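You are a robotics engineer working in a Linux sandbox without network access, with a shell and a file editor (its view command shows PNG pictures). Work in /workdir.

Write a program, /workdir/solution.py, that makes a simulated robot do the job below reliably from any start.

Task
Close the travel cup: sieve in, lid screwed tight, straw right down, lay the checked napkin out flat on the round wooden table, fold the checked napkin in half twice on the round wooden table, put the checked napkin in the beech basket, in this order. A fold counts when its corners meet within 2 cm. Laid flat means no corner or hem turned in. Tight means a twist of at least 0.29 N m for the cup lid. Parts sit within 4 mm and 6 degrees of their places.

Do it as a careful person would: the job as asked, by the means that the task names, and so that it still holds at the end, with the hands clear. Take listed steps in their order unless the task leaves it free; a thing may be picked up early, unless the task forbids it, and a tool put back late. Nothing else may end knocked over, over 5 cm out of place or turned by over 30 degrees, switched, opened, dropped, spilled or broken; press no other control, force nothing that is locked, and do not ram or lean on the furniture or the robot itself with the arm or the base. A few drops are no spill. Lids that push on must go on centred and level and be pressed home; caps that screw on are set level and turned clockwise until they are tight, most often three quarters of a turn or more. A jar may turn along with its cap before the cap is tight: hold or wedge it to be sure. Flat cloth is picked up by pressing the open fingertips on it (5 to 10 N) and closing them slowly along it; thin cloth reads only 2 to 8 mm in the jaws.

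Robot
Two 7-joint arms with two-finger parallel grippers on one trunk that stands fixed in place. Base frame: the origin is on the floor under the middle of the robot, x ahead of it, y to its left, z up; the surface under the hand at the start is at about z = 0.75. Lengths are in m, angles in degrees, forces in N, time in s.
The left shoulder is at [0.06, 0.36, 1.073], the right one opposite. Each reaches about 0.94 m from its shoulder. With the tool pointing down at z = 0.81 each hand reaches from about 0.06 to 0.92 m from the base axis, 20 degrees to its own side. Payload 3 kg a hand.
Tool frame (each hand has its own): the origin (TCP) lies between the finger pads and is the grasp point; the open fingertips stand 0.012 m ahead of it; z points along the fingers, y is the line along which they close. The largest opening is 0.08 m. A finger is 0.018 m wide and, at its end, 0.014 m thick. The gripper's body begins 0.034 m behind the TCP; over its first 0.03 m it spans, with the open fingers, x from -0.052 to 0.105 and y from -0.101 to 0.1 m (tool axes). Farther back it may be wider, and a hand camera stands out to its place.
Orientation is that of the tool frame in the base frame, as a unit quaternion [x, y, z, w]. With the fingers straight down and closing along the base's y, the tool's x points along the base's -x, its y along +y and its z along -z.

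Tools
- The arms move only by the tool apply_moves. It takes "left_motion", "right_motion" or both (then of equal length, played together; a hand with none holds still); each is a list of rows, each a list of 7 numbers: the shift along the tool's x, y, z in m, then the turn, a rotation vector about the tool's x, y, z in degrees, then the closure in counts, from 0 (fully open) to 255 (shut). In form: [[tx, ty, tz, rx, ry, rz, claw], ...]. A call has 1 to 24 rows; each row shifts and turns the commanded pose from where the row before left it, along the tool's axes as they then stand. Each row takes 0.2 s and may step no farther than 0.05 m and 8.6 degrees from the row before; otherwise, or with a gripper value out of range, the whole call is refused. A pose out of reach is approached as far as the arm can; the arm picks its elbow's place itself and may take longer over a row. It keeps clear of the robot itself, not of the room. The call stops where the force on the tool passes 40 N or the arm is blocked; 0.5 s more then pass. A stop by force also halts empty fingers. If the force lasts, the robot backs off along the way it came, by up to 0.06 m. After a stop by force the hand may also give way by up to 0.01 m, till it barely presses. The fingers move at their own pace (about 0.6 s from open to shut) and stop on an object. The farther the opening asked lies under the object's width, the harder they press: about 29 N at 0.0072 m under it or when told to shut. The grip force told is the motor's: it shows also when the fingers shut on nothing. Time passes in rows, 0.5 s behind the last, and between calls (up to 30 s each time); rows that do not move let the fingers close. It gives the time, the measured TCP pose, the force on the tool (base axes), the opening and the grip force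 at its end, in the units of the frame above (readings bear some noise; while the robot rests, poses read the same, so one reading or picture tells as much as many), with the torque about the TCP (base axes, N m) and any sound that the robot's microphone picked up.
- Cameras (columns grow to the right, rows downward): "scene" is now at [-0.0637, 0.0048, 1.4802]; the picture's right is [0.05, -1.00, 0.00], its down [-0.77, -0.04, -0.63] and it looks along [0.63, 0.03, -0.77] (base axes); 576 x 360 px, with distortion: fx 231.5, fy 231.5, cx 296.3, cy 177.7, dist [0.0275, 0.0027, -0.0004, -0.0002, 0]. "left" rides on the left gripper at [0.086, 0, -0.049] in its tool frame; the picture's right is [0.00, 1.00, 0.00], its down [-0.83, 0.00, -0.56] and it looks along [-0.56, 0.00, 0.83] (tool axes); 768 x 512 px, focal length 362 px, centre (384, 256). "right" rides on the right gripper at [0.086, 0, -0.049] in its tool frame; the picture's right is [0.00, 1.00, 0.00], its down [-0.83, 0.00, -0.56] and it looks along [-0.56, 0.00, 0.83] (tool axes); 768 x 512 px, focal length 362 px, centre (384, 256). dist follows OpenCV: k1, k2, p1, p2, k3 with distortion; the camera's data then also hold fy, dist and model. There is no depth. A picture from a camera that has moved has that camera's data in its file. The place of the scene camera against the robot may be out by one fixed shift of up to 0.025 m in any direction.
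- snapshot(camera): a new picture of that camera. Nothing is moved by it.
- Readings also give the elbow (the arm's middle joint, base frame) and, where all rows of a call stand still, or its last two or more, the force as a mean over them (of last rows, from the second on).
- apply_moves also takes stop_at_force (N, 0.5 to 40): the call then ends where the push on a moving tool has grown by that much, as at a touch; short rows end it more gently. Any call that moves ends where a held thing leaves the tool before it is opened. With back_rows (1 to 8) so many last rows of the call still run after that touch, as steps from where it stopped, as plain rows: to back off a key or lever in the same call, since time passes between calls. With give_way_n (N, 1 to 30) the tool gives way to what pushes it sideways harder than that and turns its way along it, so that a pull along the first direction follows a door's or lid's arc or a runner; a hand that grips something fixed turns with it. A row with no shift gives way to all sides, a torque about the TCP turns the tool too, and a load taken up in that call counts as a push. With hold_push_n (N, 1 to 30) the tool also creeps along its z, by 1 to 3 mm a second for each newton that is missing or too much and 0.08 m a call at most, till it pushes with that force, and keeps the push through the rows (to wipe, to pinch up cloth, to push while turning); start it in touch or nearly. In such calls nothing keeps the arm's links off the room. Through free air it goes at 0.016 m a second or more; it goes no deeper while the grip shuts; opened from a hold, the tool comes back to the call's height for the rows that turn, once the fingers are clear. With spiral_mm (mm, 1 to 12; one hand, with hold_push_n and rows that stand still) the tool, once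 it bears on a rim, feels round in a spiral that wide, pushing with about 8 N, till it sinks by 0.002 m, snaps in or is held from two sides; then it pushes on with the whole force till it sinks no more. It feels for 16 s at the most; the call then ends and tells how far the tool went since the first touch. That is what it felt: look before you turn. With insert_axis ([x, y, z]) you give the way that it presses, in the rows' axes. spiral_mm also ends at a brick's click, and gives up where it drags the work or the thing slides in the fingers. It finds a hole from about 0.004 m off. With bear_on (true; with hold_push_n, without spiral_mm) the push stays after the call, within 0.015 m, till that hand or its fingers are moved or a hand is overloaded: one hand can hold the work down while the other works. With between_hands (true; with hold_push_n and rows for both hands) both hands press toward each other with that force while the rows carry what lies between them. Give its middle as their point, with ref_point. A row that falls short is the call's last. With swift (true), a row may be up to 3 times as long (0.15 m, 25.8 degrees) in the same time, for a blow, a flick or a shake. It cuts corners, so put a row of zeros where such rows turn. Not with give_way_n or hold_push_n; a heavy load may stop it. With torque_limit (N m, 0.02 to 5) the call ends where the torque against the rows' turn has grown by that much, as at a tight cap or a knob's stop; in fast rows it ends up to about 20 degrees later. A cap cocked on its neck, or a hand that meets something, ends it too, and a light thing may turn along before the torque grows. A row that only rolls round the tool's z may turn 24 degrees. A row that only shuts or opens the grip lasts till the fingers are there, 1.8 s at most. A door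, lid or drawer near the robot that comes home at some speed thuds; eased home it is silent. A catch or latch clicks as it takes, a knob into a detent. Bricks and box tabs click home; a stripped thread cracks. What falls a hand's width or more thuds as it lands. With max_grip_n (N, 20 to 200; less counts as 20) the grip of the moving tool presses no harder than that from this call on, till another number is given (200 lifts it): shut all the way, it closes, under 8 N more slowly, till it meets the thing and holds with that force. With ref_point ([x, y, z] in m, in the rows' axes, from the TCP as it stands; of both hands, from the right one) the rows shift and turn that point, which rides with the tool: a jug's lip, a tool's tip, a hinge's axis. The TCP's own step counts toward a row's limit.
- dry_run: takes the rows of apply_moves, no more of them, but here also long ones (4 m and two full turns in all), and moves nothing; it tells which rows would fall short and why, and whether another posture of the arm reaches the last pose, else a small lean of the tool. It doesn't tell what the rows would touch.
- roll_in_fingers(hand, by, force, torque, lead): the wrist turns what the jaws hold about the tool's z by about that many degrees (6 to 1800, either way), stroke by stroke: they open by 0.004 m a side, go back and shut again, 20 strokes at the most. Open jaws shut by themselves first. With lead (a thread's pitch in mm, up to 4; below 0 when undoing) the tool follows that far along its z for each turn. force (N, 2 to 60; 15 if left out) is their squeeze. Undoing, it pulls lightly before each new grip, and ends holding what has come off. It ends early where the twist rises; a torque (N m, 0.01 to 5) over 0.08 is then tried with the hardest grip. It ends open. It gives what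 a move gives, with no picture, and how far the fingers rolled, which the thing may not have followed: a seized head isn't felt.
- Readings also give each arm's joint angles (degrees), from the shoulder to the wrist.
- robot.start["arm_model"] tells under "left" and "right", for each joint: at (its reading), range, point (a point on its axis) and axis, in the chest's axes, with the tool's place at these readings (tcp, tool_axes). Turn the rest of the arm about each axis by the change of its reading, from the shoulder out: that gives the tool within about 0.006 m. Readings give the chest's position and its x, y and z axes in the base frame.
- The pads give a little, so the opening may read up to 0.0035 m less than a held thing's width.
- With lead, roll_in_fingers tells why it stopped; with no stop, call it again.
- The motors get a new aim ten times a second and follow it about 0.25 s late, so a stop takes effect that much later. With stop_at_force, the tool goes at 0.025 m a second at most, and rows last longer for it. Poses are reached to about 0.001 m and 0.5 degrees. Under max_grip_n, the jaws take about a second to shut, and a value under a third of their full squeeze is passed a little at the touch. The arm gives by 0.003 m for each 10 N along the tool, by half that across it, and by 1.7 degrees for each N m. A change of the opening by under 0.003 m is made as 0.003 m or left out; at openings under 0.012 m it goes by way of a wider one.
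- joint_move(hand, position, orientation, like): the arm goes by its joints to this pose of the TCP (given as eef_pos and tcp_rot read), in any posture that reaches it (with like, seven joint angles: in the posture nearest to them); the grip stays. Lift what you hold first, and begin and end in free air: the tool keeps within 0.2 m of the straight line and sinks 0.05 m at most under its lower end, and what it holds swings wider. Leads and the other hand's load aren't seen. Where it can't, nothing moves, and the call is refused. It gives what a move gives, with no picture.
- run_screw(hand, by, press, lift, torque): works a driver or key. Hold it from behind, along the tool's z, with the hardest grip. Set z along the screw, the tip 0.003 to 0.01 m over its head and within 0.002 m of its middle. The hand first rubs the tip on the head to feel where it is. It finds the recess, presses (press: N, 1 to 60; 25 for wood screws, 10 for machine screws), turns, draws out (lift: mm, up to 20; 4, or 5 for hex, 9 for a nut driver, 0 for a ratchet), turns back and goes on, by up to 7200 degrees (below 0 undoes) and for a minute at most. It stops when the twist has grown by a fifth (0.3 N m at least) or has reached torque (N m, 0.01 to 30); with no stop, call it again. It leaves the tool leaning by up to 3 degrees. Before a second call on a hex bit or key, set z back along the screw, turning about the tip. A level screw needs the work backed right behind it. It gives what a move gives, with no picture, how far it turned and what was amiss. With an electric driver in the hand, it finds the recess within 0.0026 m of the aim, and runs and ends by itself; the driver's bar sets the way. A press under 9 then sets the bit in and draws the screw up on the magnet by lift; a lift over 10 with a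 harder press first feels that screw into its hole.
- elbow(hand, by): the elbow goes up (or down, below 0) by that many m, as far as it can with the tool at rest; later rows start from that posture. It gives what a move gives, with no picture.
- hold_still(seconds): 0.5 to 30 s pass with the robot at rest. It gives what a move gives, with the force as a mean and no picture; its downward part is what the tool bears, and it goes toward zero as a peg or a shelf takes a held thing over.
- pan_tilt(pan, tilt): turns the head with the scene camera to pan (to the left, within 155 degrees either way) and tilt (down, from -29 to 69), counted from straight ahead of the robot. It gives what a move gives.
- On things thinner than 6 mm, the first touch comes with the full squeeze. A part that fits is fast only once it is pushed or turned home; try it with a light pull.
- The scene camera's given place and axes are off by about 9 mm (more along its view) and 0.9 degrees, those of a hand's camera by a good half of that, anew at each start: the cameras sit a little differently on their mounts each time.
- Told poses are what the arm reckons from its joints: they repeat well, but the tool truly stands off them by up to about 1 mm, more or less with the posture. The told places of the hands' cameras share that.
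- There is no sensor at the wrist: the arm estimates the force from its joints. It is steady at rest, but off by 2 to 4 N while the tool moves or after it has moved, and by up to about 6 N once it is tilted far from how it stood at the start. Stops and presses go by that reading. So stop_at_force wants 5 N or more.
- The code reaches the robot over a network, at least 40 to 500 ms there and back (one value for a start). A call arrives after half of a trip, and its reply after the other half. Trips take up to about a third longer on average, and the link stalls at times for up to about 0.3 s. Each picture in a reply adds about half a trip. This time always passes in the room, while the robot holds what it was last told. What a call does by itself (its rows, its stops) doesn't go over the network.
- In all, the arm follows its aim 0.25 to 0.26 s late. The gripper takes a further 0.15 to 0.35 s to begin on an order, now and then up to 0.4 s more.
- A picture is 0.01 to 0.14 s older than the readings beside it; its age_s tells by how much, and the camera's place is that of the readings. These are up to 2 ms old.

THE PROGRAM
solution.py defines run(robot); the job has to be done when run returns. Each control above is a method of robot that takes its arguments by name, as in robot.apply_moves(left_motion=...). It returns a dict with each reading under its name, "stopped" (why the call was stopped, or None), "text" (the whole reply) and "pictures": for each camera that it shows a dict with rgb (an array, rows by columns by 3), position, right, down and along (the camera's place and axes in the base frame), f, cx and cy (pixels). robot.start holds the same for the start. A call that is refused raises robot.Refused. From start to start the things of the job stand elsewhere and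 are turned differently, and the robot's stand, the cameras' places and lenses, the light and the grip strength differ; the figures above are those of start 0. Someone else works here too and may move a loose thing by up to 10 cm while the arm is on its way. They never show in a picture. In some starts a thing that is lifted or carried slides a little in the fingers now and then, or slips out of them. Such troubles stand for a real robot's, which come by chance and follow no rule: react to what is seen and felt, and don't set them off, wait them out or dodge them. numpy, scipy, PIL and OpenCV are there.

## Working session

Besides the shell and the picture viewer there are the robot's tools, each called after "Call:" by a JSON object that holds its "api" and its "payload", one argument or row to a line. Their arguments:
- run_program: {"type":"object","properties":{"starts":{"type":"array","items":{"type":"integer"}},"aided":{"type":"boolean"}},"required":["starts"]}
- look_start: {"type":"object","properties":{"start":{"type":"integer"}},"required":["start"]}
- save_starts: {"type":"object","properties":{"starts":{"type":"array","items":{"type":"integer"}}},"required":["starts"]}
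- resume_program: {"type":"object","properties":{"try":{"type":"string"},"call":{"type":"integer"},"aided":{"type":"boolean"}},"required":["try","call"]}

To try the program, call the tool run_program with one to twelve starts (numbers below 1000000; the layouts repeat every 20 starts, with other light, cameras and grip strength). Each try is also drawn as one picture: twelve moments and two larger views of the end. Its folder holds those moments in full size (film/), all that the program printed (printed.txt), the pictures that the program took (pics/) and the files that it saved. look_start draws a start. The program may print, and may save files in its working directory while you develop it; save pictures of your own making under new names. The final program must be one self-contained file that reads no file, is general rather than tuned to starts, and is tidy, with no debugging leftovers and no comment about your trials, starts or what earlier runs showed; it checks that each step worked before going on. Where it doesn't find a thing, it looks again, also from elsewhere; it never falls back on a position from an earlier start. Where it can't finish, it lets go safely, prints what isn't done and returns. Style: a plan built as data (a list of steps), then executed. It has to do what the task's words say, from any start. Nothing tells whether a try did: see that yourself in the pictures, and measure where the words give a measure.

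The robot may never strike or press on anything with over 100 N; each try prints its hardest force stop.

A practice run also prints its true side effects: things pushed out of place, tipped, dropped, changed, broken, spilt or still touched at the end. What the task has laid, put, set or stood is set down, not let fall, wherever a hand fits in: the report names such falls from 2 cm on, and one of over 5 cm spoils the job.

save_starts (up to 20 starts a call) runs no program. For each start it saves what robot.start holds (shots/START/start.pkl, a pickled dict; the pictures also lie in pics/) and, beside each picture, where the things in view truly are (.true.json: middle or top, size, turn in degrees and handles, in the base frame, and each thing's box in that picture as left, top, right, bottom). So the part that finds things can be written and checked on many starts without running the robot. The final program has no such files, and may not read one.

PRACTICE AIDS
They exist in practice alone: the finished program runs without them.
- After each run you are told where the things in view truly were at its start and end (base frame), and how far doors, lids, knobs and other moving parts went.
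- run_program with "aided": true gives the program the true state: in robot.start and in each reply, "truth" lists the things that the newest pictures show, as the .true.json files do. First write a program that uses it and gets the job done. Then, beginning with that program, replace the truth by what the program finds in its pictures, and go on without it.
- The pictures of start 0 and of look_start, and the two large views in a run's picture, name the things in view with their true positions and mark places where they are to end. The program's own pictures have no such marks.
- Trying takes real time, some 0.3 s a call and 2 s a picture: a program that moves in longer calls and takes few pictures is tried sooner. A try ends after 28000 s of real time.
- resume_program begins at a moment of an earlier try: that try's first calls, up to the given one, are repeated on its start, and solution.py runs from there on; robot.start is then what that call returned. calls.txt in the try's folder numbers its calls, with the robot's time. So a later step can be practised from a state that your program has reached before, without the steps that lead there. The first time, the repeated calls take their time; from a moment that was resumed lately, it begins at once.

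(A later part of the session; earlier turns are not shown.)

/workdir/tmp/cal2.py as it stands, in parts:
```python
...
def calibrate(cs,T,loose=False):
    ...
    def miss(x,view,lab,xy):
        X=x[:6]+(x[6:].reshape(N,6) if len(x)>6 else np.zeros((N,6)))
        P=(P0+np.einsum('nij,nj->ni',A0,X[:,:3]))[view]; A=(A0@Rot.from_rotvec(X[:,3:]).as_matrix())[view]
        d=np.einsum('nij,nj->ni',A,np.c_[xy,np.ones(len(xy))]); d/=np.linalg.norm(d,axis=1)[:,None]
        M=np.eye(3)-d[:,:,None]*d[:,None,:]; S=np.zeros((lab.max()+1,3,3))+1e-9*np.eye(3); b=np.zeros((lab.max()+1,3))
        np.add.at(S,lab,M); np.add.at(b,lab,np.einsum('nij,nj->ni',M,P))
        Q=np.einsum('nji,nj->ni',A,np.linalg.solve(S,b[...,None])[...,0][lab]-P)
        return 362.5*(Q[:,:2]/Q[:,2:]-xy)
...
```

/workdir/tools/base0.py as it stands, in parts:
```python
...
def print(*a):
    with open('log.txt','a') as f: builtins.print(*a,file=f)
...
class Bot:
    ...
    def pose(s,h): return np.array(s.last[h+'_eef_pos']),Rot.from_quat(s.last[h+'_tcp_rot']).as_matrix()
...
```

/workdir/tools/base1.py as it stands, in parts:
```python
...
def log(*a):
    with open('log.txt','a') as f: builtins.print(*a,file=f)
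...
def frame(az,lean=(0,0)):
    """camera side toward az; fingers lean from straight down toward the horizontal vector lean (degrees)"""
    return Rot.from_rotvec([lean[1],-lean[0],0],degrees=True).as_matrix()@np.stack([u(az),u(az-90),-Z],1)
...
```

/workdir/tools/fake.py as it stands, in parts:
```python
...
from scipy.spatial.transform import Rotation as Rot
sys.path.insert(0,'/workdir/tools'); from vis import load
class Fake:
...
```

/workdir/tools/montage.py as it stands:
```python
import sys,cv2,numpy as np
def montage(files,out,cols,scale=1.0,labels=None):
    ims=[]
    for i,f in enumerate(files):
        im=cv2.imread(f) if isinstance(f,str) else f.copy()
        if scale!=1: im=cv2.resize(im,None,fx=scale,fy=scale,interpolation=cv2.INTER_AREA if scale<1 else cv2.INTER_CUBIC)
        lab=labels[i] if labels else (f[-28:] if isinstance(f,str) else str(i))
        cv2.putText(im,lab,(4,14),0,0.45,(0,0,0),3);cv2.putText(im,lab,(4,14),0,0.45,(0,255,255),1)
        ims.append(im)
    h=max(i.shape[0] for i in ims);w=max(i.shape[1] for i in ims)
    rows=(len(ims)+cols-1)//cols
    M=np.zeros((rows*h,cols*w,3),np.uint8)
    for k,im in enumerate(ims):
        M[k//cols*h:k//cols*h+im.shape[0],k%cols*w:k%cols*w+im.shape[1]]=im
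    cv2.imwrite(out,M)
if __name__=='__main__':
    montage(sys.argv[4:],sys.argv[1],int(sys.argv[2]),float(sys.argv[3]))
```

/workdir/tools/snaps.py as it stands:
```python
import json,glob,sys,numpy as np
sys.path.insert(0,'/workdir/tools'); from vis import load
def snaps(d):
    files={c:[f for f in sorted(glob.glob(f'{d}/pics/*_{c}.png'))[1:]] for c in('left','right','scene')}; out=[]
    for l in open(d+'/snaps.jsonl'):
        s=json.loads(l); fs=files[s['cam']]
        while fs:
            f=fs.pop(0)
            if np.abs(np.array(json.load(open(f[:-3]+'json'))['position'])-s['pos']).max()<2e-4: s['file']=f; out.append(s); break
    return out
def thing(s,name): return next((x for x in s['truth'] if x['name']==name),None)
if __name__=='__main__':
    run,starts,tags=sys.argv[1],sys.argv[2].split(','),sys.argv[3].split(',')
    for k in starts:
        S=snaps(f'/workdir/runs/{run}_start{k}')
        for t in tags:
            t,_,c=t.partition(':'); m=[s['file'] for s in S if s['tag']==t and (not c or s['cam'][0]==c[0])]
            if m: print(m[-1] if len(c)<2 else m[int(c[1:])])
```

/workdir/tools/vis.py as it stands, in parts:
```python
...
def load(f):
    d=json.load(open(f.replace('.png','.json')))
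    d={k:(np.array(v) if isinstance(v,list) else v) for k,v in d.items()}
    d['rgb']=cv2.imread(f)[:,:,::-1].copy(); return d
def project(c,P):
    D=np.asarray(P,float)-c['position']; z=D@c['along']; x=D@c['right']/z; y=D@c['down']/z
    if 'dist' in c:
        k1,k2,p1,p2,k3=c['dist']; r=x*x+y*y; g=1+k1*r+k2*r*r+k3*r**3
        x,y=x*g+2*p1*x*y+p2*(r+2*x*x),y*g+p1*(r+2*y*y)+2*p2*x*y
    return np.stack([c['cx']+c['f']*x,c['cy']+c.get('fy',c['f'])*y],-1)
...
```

View /workdir/tmp/m.png

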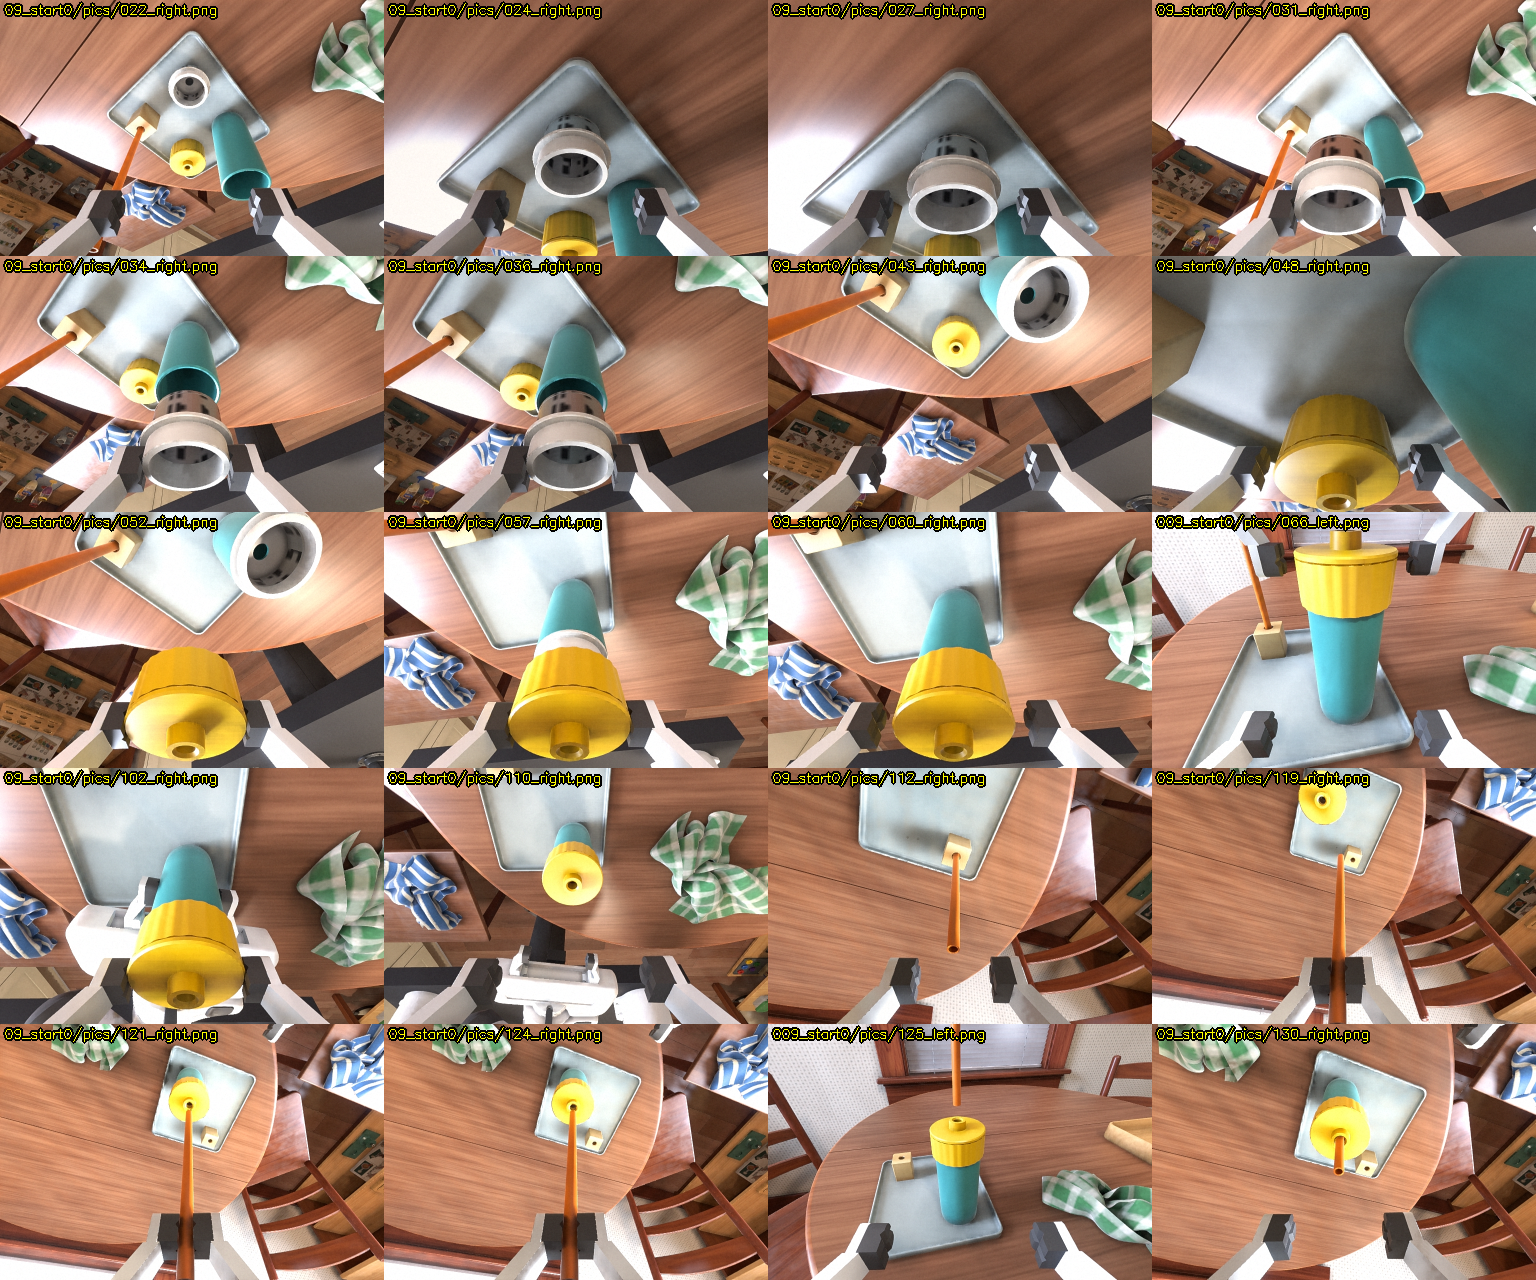

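```bash
mkdir -p /workdir/src && cd /workdir && cat > src/a_head.py <<'E'
"""Close the travel cup, then flatten, fold and stow the checked napkin.

Lengths are in metres, angles in degrees, forces in newtons, places in the base frame.
"""
import itertools
import re
from collections import namedtuple

import cv2
import numpy as np
from scipy import ndimage
from scipy.optimize import least_squares
from scipy.sparse import coo_matrix
from scipy.sparse.csgraph import connected_components
from scipy.spatial.transform import Rotation

TABLE = 0.75
UP = np.array([0.0, 0.0, 1.0])
HANDS = ("left", "right")
SIDE = {"left": 1, "right": -1}


class Failed(Exception):
    """A step did not come out as it should."""


# ---------------------------------------------------------------- geometry

def unit(azimuth):
    return np.array([np.cos(np.radians(azimuth)), np.sin(np.radians(azimuth)), 0.0])


def heading(vector):
    return np.degrees(np.arctan2(vector[1], vector[0]))


def wrap(angle, middle=0.0, period=360.0):
    return (angle - middle + period / 2) % period - period / 2 + middle


def at(point, z=0.0):
    """The point at another height."""
    return np.array([point[0], point[1], z])


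def length(vector):
    return np.linalg.norm(vector, axis=-1)


def normed(vector):
    return vector / np.maximum(length(vector), 1e-12)[..., None]


def circles(*rings, count=48):
    """Points on level circles about the z axis, each given as (radius, height)."""
    return np.array([radius * unit(a) + z * UP for radius, z in rings for a in np.arange(count) * 360 / count])


def rectangle(long, wide, rounding):
    """Points on the corners of a level, rounded rectangle."""
    arc = circles((rounding, 0.0), count=16)
    shifts = [(x * (long / 2 - rounding), y * (wide / 2 - rounding), 0) for x in (-1, 1) for y in (-1, 1)]
    return np.vstack([arc + shift for shift in shifts])


def placed(points, pose):
    """The points of a body at a pose: a shift and a rotation vector in degrees."""
    return Rotation.from_rotvec(pose[3:], degrees=True).apply(points) + pose[:3]


def hull(points, flat, count):
    """Evenly spread points and outward normals of the convex outline of `flat`, the 2-d image of `points`."""
    order = cv2.convexHull(flat.astype(np.float32), returnPoints=False)[:, 0]
    order = np.r_[order, order[0]]
    sides = np.diff(flat[order], axis=0)
    run = np.r_[0, np.cumsum(length(sides))]
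    marks = (np.arange(count) + 0.5) / count * run[-1]
    normals = normed(sides[np.searchsorted(run, marks) - 1] @ [[0, -1], [1, 0]])
    return np.stack([np.interp(marks, run, column) for column in points[order].T], 1), normals

E
cat > src/b_vision.py <<'E'

# ---------------------------------------------------------------- pictures

class View:
    """A picture with its camera; `mount` is that camera's shift and turn from where it is said to be."""

    def __init__(self, picture, mount=np.zeros(6)):
        self.picture = picture
        self.rgb = np.asarray(picture["rgb"], np.float32)
        self.f, self.middle = picture["f"], np.array([picture["cx"], picture["cy"]]) - 0.5
        told = np.stack([picture["right"], picture["down"], picture["along"]], 1)
        self.position = picture["position"] + told @ mount[:3]
        self.axes = told @ Rotation.from_rotvec(mount[3:]).as_matrix()
        self.shades = {}

    def pixels(self, points):
        local = (points - self.position) @ self.axes
        return self.middle + self.f * local[..., :2] / np.maximum(local[..., 2:], 0.01)

    def rays(self, pixels):
        flat = (pixels - self.middle) / self.f
        return normed(np.concatenate([flat, np.ones_like(flat[..., :1])], -1) @ self.axes.T)

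    def points(self, pixels, z):
        """Where the rays of these pixels pass the height z."""
        rays = self.rays(pixels)
        return self.position + rays * (z - self.position[2]) / np.minimum(rays[..., 2:], -0.01)

    def shows(self, pixels, margin=3):
        return ((pixels > margin) & (pixels < np.array(self.rgb.shape[1::-1]) - margin)).all(-1)

    def shade(self, colour):
        if colour not in self.shades:
            self.shades[colour] = colour(*np.moveaxis(cv2.GaussianBlur(self.rgb, (0, 0), 0.7) + 6, 2, 0))
        return self.shades[colour]

    def read(self, colour, pixels):
        pixels = pixels.astype(np.float32)
        return cv2.remap(self.shade(colour), pixels[..., 0], pixels[..., 1], cv2.INTER_LINEAR,
                         borderMode=cv2.BORDER_REPLICATE)


def dark(r, g, b):
    return -0.4 * np.log(r + g + b)


def light(r, g, b):
    return -dark(r, g, b)


def teal(r, g, b):
    return (np.minimum(g, 1.1 * b) - r - np.abs(g - b)) / (r + g + b)


def yellow(r, g, b):
    return (2 * np.minimum(r, g) - b - np.maximum(r, g)) / (r + g + b)


def orange(r, g, b):
    return (np.minimum(r - g, g - 0.6 * b) - b) / (r + g + b)


def grey(r, g, b):
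    return (np.minimum(b, g) - np.maximum(r, g)) / (r + g + b)


def green(r, g, b):
    return (g - np.maximum(r, b)) / (r + g + b)


def pale(r, g, b):
    return (2 * g - r - b) / (r + g + b)


def grid(centre, reach, step):
    """A level square of points round the centre; rows run along x and columns along y."""
    marks = np.arange(-reach, reach + step / 2, step)
    return centre + np.stack(np.meshgrid(marks, marks, [0.0], indexing="ij"), -1)[:, :, 0]


def feature_tracks(views):
    """Features that several views share, as (view number, track number, pixel) arrays."""
    sift = cv2.SIFT_create(2500, contrastThreshold=0.008, edgeThreshold=20)
    pixels, looks = [], []
    for view in views:
        keys, described = sift.detectAndCompute(view.rgb.mean(2).astype(np.uint8), None)
        pixels.append(np.array([key.pt for key in keys]) - 0.25)
        looks.append(np.sqrt(described / described.sum(1, keepdims=True)))
    first = np.cumsum([0] + [len(p) for p in pixels])
    links = []
    for i, j in itertools.combinations(range(len(views)), 2):
        pairs = np.array([(best.queryIdx, best.trainIdx) for best, other in cv2.BFMatcher().knnMatch(
            looks[i], looks[j], k=2) if best.distance < 0.8 * other.distance], int).reshape(-1, 2)
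        a, b = pixels[i][pairs[:, 0]], pixels[j][pairs[:, 1]]
        p, q, base = views[i].rays(a), views[j].rays(b), views[j].position - views[i].position
        n, m = np.cross(base, p), np.cross(base, q)
        coplanar = np.abs((n * q).sum(1)) < 0.05 * np.hypot(length(n), length(m))
        ahead = (n * np.cross(p, q)).sum(1) > 0
        links.append(pairs[coplanar & ahead & (length(a - b) > 5)] + [first[i], first[j]])
    links = np.vstack(links)
    track = connected_components(coo_matrix((np.ones(len(links)), links.T), (first[-1],) * 2), directed=False)[1]
    seen_in = np.repeat(np.arange(len(views)), np.diff(first))
    members = np.bincount(track)
    distinct = np.bincount(np.unique(track * len(views) + seen_in) // len(views))
    keep = ((members >= 2) & (members == distinct))[track]
    return seen_in[keep], np.unique(track[keep], return_inverse=True)[1], np.vstack(pixels)[keep]


def nearest_points(origins, rays, group):
    """For each group of rays, the point that lies nearest to them all."""
    across = np.eye(3) - rays[:, :, None] * rays[:, None, :]
    sums = np.zeros((group.max() + 1, 3, 3)) + 1e-9 * np.eye(3)
    pulls = np.zeros((group.max() + 1, 3))
    np.add.at(sums, group, across)
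    np.add.at(pulls, group, np.einsum("nij,nj->ni", across, origins))
    return np.linalg.solve(sums, pulls[..., None])[..., 0]


def calibrate(views):
    """The mount of a hand camera that makes its views of the room agree, and how many features bear it out."""
    seen_in, track, pixels = feature_tracks(views)
    origins = np.array([view.position for view in views])[seen_in]
    axes = np.array([view.axes for view in views])[seen_in]
    flat = (pixels - views[0].middle) / views[0].f
    local = normed(np.c_[flat, np.ones(len(flat))])

    def misses(mount, keep):
        origin = origins[keep] + axes[keep] @ mount[:3]
        turned = axes[keep] @ Rotation.from_rotvec(mount[3:]).as_matrix()
        points = nearest_points(origin, np.einsum("nij,nj->ni", turned, local[keep]), track[keep])
        seen = np.einsum("nji,nj->ni", turned, points[track[keep]] - origin)
        return views[0].f * (seen[:, :2] / seen[:, 2:] - flat[keep])

    mount, likely = np.zeros(6), np.repeat([0.005, 0.01], 3)
    for gate in (20, 4, 2):
        worst = np.zeros(track.max() + 1)
        np.maximum.at(worst, track, length(misses(mount, track >= 0)))
        keep = worst[track] < gate
        mount = least_squares(lambda x: np.r_[misses(x, keep).ravel(), 0.5 * x / likely], mount,
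                              loss="cauchy", f_scale=gate / 4, x_scale=likely, max_nfev=15).x
    return mount, keep.sum()


Shape = namedtuple("Shape", "points colour contrast step", defaults=(0.03, 0.001))
Fit = namedtuple("Fit", "pose support")


def match(views, shape, centre, reach, turns=(0,)):
    """The pose near `centre`, at its height, where the shape's outline agrees best with the views' edges."""
    size = int(length(shape.points[:, :2]).max() / shape.step) + 2
    ground = grid(centre, reach + size * shape.step, shape.step)
    slopes, cover = np.zeros((2, *ground.shape[:2]), np.float32), np.full(ground.shape[:2], 0.7, np.float32)
    for view in views:
        pixels = view.pixels(ground)
        slope = np.array(np.gradient(cv2.GaussianBlur(view.read(shape.colour, pixels), (0, 0), 1.0)))
        slopes -= view.shows(pixels) * slope / (np.hypot(*slope) + shape.contrast / 3)
        cover += view.shows(pixels)
    best = (-np.inf, None)
    for turn in turns:
        turned = placed(shape.points, [0, 0, 0, 0, 0, turn])
        rim, normals = hull(turned, turned[:, :2], 8 * size)
        cells = tuple(np.rint(rim[:, :2] / shape.step).astype(int).T + size)
        score = 0
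        for axis in (0, 1):
            kernel = np.zeros((2 * size + 1,) * 2, np.float32)
            np.add.at(kernel, cells, normals[:, axis] / len(rim))
            score = score + cv2.matchTemplate(slopes[axis] / cover, kernel, cv2.TM_CCORR)
        row, column = np.unravel_index(score.argmax(), score.shape)
        if score.max() > best[0]:
            best = (score.max(), np.r_[ground[row + size, column + size], 0, 0, turn])
    return best[1]


def outline_edges(view, shape, pose, reach):
    """Body points on the shape's outline in a view, their normals, the edges found there and their strength."""
    body, normals = hull(shape.points, view.pixels(placed(shape.points, pose)), 160)
    pixels = view.pixels(placed(body, pose))
    offsets = np.arange(-reach - 1, reach + 1.1, 0.25)
    profile = view.read(shape.colour, pixels[:, None] + offsets[:, None] * normals[:, None])
    fall = ndimage.gaussian_filter1d(profile[:, :-8] - profile[:, 8:], 2, axis=1)
    peak = (fall * np.exp(-0.5 * (offsets[4:-4] / reach) ** 2)).argmax(1)
    strength = fall[np.arange(len(peak)), peak] / shape.contrast
    shown = view.shows(pixels)
    return body[shown], normals[shown], (pixels + offsets[4:-4][peak, None] * normals)[shown], strength[shown]


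def fit(views, shape, pose, slack, reaches=(8, 4, 2)):
    """Draw the shape's outline onto the views' edges; `slack` is how far each number of the pose may be off.

    The support is, for each view, the share of its visible outline that lies on a clear edge.
    """
    guess, slack = np.array(pose, float), np.array(slack, float)
    change = np.zeros(6)

    def misses(change, edges):
        return [((view.pixels(placed(body, guess + slack * change)) - found) * normals).sum(1)
                for view, (body, normals, found, _) in zip(views, edges)]

    for reach in reaches:
        edges = [outline_edges(view, shape, guess + slack * change, reach) for view in views]
        clear = np.concatenate([edge[3] > 1 for edge in edges])
        change = least_squares(lambda x: np.r_[np.concatenate(misses(x, edges))[clear] / reach * 4, x],
                               change, loss="cauchy", max_nfev=12).x
    support = [np.sum((np.abs(miss) < 1.2) & (edge[3] > 1)) / max(len(miss), 40)
               for miss, edge in zip(misses(change, edges), edges)]
    return Fit(guess + slack * change, np.array(support))

E
cat > tools/dev.py <<'E'
import sys,glob,json,pickle,time; sys.path.insert(0,'/workdir/tools')
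import cv2,numpy as np
from vis import load; from snaps import snaps,thing; from montage import montage
for _f in sorted(glob.glob('/workdir/src/[a-y]_*.py')): exec(compile(open(_f).read(),_f,'exec'))
np.set_printoptions(precision=4,suppress=True,linewidth=170)
SHIFT={**dict.fromkeys((0,2,3,6,8,14,16),(0,0)),1:(.05,.1),7:(.05,.1),4:(0,.05),11:(0,.05),5:(.05,-.05),**dict.fromkeys((9,12,13,17,18,19),(.05,.05)),10:(-.1,.1),15:(.1,0)}
def org(k): return np.r_[SHIFT[k%20],0.]
K21=(0,1,2,3,4,5,6,8,9,10,14,15)
def mm(v,n=1): return str(np.round(np.array(v,float)*1000,n).tolist() if n else np.round(np.array(v,float)*1000).astype(int).tolist()).replace(' ','')
def draw(view,shape,pose,im=None,col=(0,0,255)):
    if im is None: im=view.rgb[:,:,::-1].astype(np.uint8).copy()
    b,_=hull(shape.points,view.pixels(placed(shape.points,pose)),120)
    for p in view.pixels(placed(b,pose)):
        if view.shows(p): im[int(round(p[1])),int(round(p[0]))]=col
    return im
E
cat > tmp/v4.py <<'E'
import sys; sys.path.insert(0,'tools'); from dev import *
out={}
for k in K21:
    S=snaps(f'runs/021_start{k}')
    for cam in('right','left'):
        cs=[load(s['file']) for s in S if s['tag']=='cal' and s['cam']==cam]
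        out[k,cam],n=calibrate([View(c) for c in cs])
old=pickle.load(open('tmp/cal021.pkl','rb'))
print(np.std([out[k,'right']-old[k,'right'] for k in K21],0)*1000,np.mean([out[k,'right']-old[k,'right'] for k in K21],0)*1000)
pickle.dump(out,open('tmp/cal021b.pkl','wb'))
for k in K21[:4]:
    S=snaps(f'runs/021_start{k}'); V=[View(load(s['file']),out[k,'right']) for s in S if s['tag']=='cal' and s['cam']=='right']; O=org(k)
    for name,P,col,rs in(('cup',(.611,-.141,.874),dark,np.arange(.022,.0265,.0005)),('sieve',(.708,-.143,.793),dark,np.arange(.017,.0215,.0005))):
        res=[]
        for r in rs:
            f=fit(V,Shape(circles((r,0)),col),np.r_[P+O,0,0,0],[.01,.01,.01,0,0,0],(4,2,2)); res.append((round(f.support.mean(),2),round(r,4),mm(f.pose[:3]-P-O)))
        print(k,name,sorted(res)[::-1][:3])
E
python3 tmp/v4.py
```

```text
[0.3401 0.5436 0.1937 1.3019 0.8483 0.5063] [ 0.0481 -0.081  -0.056  -0.3899 -0.1002 -0.0361]
0 cup [(np.float64(0.94), np.float64(0.0235), '[-0.6,-0.7,-0.4]'), (np.float64(0.93), np.float64(0.024), '[-0.5,-0.7,-0.9]'), (np.float64(0.82), np.float64(0.023), '[-0.5,-1.1,-0.2]')]
0 sieve [(np.float64(0.8), np.float64(0.0185), '[-0.4,-0.8,-0.9]'), (np.float64(0.78), np.float64(0.019), '[-0.5,-0.9,-0.9]'), (np.float64(0.77), np.float64(0.0195), '[-0.6,-0.8,-1.2]')]
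1 cup [(np.float64(0.95), np.float64(0.0235), '[-0.9,0.6,0.0]'), (np.float64(0.95), np.float64(0.023), '[-1.0,0.7,0.0]'), (np.float64(0.87), np.float64(0.024), '[-0.7,0.7,-0.5]')]
1 sieve [(np.float64(0.87), np.float64(0.019), '[-1.1,0.6,-0.4]'), (np.float64(0.87), np.float64(0.0185), '[-1.2,0.6,-0.1]'), (np.float64(0.83), np.float64(0.0195), '[-1.0,0.8,-1.4]')]
2 cup [(np.float64(0.94), np.float64(0.0235), '[0.0,0.5,0.3]'), (np.float64(0.94), np.float64(0.023), '[-0.0,0.5,0.4]'), (np.float64(0.83), np.float64(0.024), '[0.2,0.6,-0.4]')]
2 sieve [(np.float64(0.88), np.float64(0.019), '[0.1,0.6,-0.4]'), (np.float64(0.88), np.float64(0.0185), '[0.0,0.5,-0.2]'), (np.float64(0.85), np.float64(0.0195), '[0.1,0.8,-1.3]')]
3 cup [(np.float64(0.97), np.float64(0.024), '[-0.5,-0.2,0.7]'), (np.float64(0.97), np.float64(0.0235), '[-0.6,-0.3,0.9]'), (np.float64(0.81), np.float64(0.023), '[-0.9,-0.7,1.3]')]
3 sieve [(np.float64(0.84), np.float64(0.0195), '[-0.7,-0.1,0.4]'), (np.float64(0.83), np.float64(0.019), '[-0.7,-0.3,0.8]'), (np.float64(0.78), np.float64(0.0185), '[-0.9,-0.5,1.4]')]
```

```bash
cd /workdir && cat > tmp/v5.py <<'E'
import sys; sys.path.insert(0,'tools'); from dev import *
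out=pickle.load(open('tmp/cal021b.pkl','rb'))
k=4
S=snaps(f'runs/021_start{k}'); V=[View(load(s['file']),out[k,'right']) for s in S if s['tag']=='cal' and s['cam']=='right']; O=org(k)
ims=[]
for col,lo,hi in((yellow,-.15,.3),(teal,-.2,.3),(orange,-.3,.2),(grey,-.3,.05),(pale,-.1,.3),(green,-.2,.2)):
    for v in (V[0],V[2]):
        ims.append(cv2.applyColorMap(np.clip((v.shade(col)-lo)/(hi-lo)*255,0,255).astype(np.uint8),cv2.COLORMAP_VIRIDIS))
montage(ims,'tmp/m.png',4,0.5,labels=[n for n in 'yellow teal orange grey pale green'.split() for _ in(0,1)])
E
python3 tmp/v5.py
```

```text
(no output)
```

View /workdir/tmp/m.png

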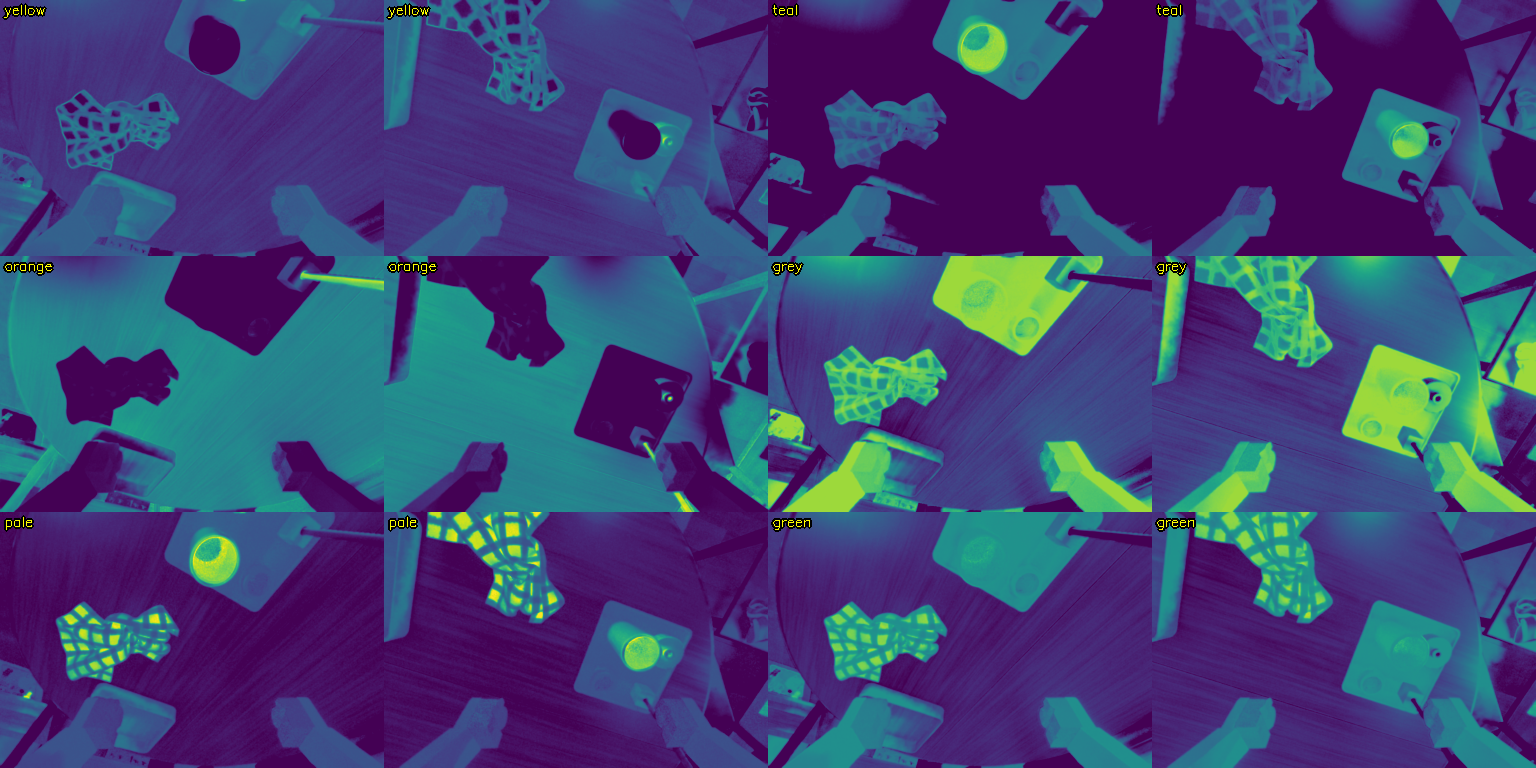

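```bash
cd /workdir && cat > tmp/v6.py <<'E'
import sys; sys.path.insert(0,'tools'); from dev import *
out=pickle.load(open('tmp/cal021b.pkl','rb'))
def best(V,cands,P,slack,reaches=(4,2,2)):
    res=[]
    for tag,sh in cands:
        f=fit(V,sh,P,slack,reaches); res.append((round(float(f.support.mean()),2),tag,mm(f.pose[:3]-P[:3]),round(float(f.pose[5]-P[5]),1)))
    return sorted(res)[::-1][:3]
for k in (4,2,9):
    S=snaps(f'runs/021_start{k}'); V=[View(load(s['file']),out[k,'right']) for s in S if s['tag']=='cal' and s['cam']=='right']; O=org(k)
    B=[View(load(s['file']),out[k,'right']) for s in S if s['tag'] in('basket','packet') and s['cam']=='right'][:1]+[V[0],V[5]]
    print(k,'lid',best(V[1:5],[((r,h),Shape(circles((r,0),(r,h)),yellow)) for r in(.0295,.03,.0305,.031) for h in(.028,.03,.032)],np.r_[np.array([.611,-.054,.754])+O,0,0,0],[.01,.01,.01,0,0,0]))
    print(k,'tray',best(V,[((a,z),Shape(np.vstack([rectangle(.2+a,.18+a,.01)+z*UP,rectangle(.2+a-.004,.18+a-.004,.01)]),grey)) for a in(-.002,0,.002) for z in(.008,.01,.012,.014)],np.r_[np.array([.656,-.101,.75])+O,0,0,0],[.01,.01,0,0,0,3]))
    for col in (pale,light,yellow):
        print(k,'basket',col.__name__,best(B,[((a,z),Shape(np.vstack([rectangle(a,a,.02)+z*UP,rectangle(a-.01,a-.01,.02)]),col,.015)) for a in(.225,.23,.235,.24) for z in(.03,.035,.04)],np.r_[np.array([.651,-.656,.75])+O,0,0,0],[.01,.01,0,0,0,3]))
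    for col in (orange,light):
        print(k,'table',col.__name__,best(V,[((r,z),Shape(circles((r,0),count=180),col)) for r in(.478,.48,.482) for z in(0,)],np.r_[np.array([.833,-.381,.75])+O,0,0,0],[.01,.01,0,0,0,0]))
E
python3 tmp/v6.py;  python3 tools/montage.py tmp/m.png 2 1 $(python3 tools/snaps.py 021 4,2 basket:r,before1:r)
```

```text
4 lid [(0.64, (0.031, 0.03), '[0.8,0.8,1.7]', 0.0), (0.63, (0.0305, 0.032), '[0.8,0.7,0.7]', 0.0), (0.62, (0.031, 0.028), '[0.8,0.5,3.0]', 0.0)]
4 tray [(0.77, (0.002, 0.012), '[0.9,-0.0,0.0]', 0.0), (0.77, (0, 0.014), '[0.3,-0.6,0.0]', -0.0), (0.76, (0.002, 0.01), '[1.0,0.2,0.0]', 0.0)]
4 basket pale [(0.7, (0.24, 0.035), '[2.5,-4.4,0.0]', -0.1), (0.62, (0.235, 0.035), '[0.3,-1.8,0.0]', -0.1), (0.6, (0.235, 0.04), '[0.3,-2.5,0.0]', -0.1)]
4 basket light [(0.76, (0.24, 0.035), '[2.7,-4.9,0.0]', -0.3), (0.75, (0.23, 0.04), '[1.8,-0.5,0.0]', 0.1), (0.72, (0.235, 0.035), '[0.7,-2.2,0.0]', -0.1)]
4 basket yellow [(0.7, (0.24, 0.035), '[2.5,-4.3,0.0]', -0.1), (0.62, (0.235, 0.035), '[0.3,-1.8,0.0]', -0.1), (0.61, (0.235, 0.04), '[0.3,-2.5,0.0]', -0.1)]
4 table orange [(0.04, (0.482, 0), '[9.4,-23.8,0.0]', 0.0), (0.0, (0.48, 0), '[0.0,0.0,0.0]', 0.0), (0.0, (0.478, 0), '[0.0,0.0,0.0]', 0.0)]
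4 table light [(0.1, (0.482, 0), '[26.8,-17.6,0.0]', 0.0), (0.08, (0.48, 0), '[27.7,-19.8,0.0]', 0.0), (0.08, (0.478, 0), '[28.7,-21.9,0.0]', 0.0)]
2 lid [(0.83, (0.031, 0.03), '[0.2,1.1,0.7]', 0.0), (0.83, (0.031, 0.028), '[0.1,1.0,2.4]', 0.0), (0.83, (0.0305, 0.032), '[0.2,0.8,0.1]', 0.0)]
2 tray [(0.8, (0.002, 0.01), '[0.1,0.8,0.0]', 0.1), (0.79, (0.002, 0.012), '[-0.1,0.4,0.0]', 0.1), (0.79, (0, 0.014), '[-0.7,-0.3,0.0]', -0.0)]
2 basket pale [(0.67, (0.24, 0.03), '[0.7,-2.5,0.0]', -0.0), (0.64, (0.235, 0.035), '[0.1,-0.6,0.0]', -0.2), (0.61, (0.24, 0.035), '[-0.2,-2.8,0.0]', -0.5)]
2 basket light [(0.68, (0.24, 0.03), '[1.0,-3.2,0.0]', -0.0), (0.66, (0.235, 0.035), '[-0.5,-1.5,0.0]', 0.0), (0.66, (0.225, 0.04), '[-0.9,2.7,0.0]', 0.3)]
2 basket yellow [(0.68, (0.24, 0.03), '[0.7,-2.4,0.0]', -0.0), (0.65, (0.235, 0.035), '[0.1,-0.5,0.0]', -0.3), (0.63, (0.24, 0.035), '[-0.2,-3.0,0.0]', -0.4)]
2 table orange [(0.04, (0.478, 0), '[3.6,-20.1,0.0]', 0.0), (0.03, (0.482, 0), '[0.4,-18.3,0.0]', 0.0), (0.03, (0.48, 0), '[3.6,-18.8,0.0]', 0.0)]
2 table light [(0.1, (0.48, 0), '[23.6,-4.4,0.0]', 0.0), (0.1, (0.478, 0), '[24.2,-7.9,0.0]', 0.0), (0.08, (0.482, 0), '[21.6,-7.0,0.0]', 0.0)]
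9 lid [(0.84, (0.031, 0.03), '[-0.8,0.1,0.2]', 0.0), (0.84, (0.03, 0.03), '[-1.0,-0.2,1.2]', 0.0), (0.83, (0.031, 0.028), '[-0.8,-0.0,1.9]', 0.0)]
9 tray [(0.81, (0.002, 0.01), '[-0.8,-0.7,0.0]', -0.0), (0.78, (0.002, 0.012), '[-1.0,-1.2,0.0]', -0.1), (0.78, (0, 0.014), '[-1.5,-2.0,0.0]', -0.0)]
9 basket pale [(0.73, (0.24, 0.035), '[0.6,-4.9,0.0]', -0.1), (0.68, (0.235, 0.035), '[-1.5,-2.3,0.0]', 0.0), (0.65, (0.235, 0.04), '[-1.6,-3.2,0.0]', -0.1)]
9 basket light [(0.68, (0.23, 0.04), '[-0.1,-1.1,0.0]', 0.2), (0.63, (0.24, 0.035), '[1.0,-5.3,0.0]', -0.2), (0.63, (0.235, 0.035), '[-0.9,-2.7,0.0]', -0.0)]
9 basket yellow [(0.75, (0.24, 0.035), '[0.6,-4.9,0.0]', -0.1), (0.69, (0.235, 0.035), '[-1.5,-2.3,0.0]', -0.0), (0.67, (0.235, 0.04), '[-1.6,-3.2,0.0]', -0.2)]
9 table orange [(0.02, (0.482, 0), '[28.7,-1.9,0.0]', 0.0), (0.02, (0.48, 0), '[30.3,-1.6,0.0]', 0.0), (0.01, (0.478, 0), '[26.8,-7.7,0.0]', 0.0)]
9 table light [(0.09, (0.48, 0), '[24.5,-3.9,0.0]', 0.0), (0.09, (0.478, 0), '[25.9,-1.9,0.0]', 0.0), (0.08, (0.482, 0), '[22.4,-5.2,0.0]', 0.0)]
```

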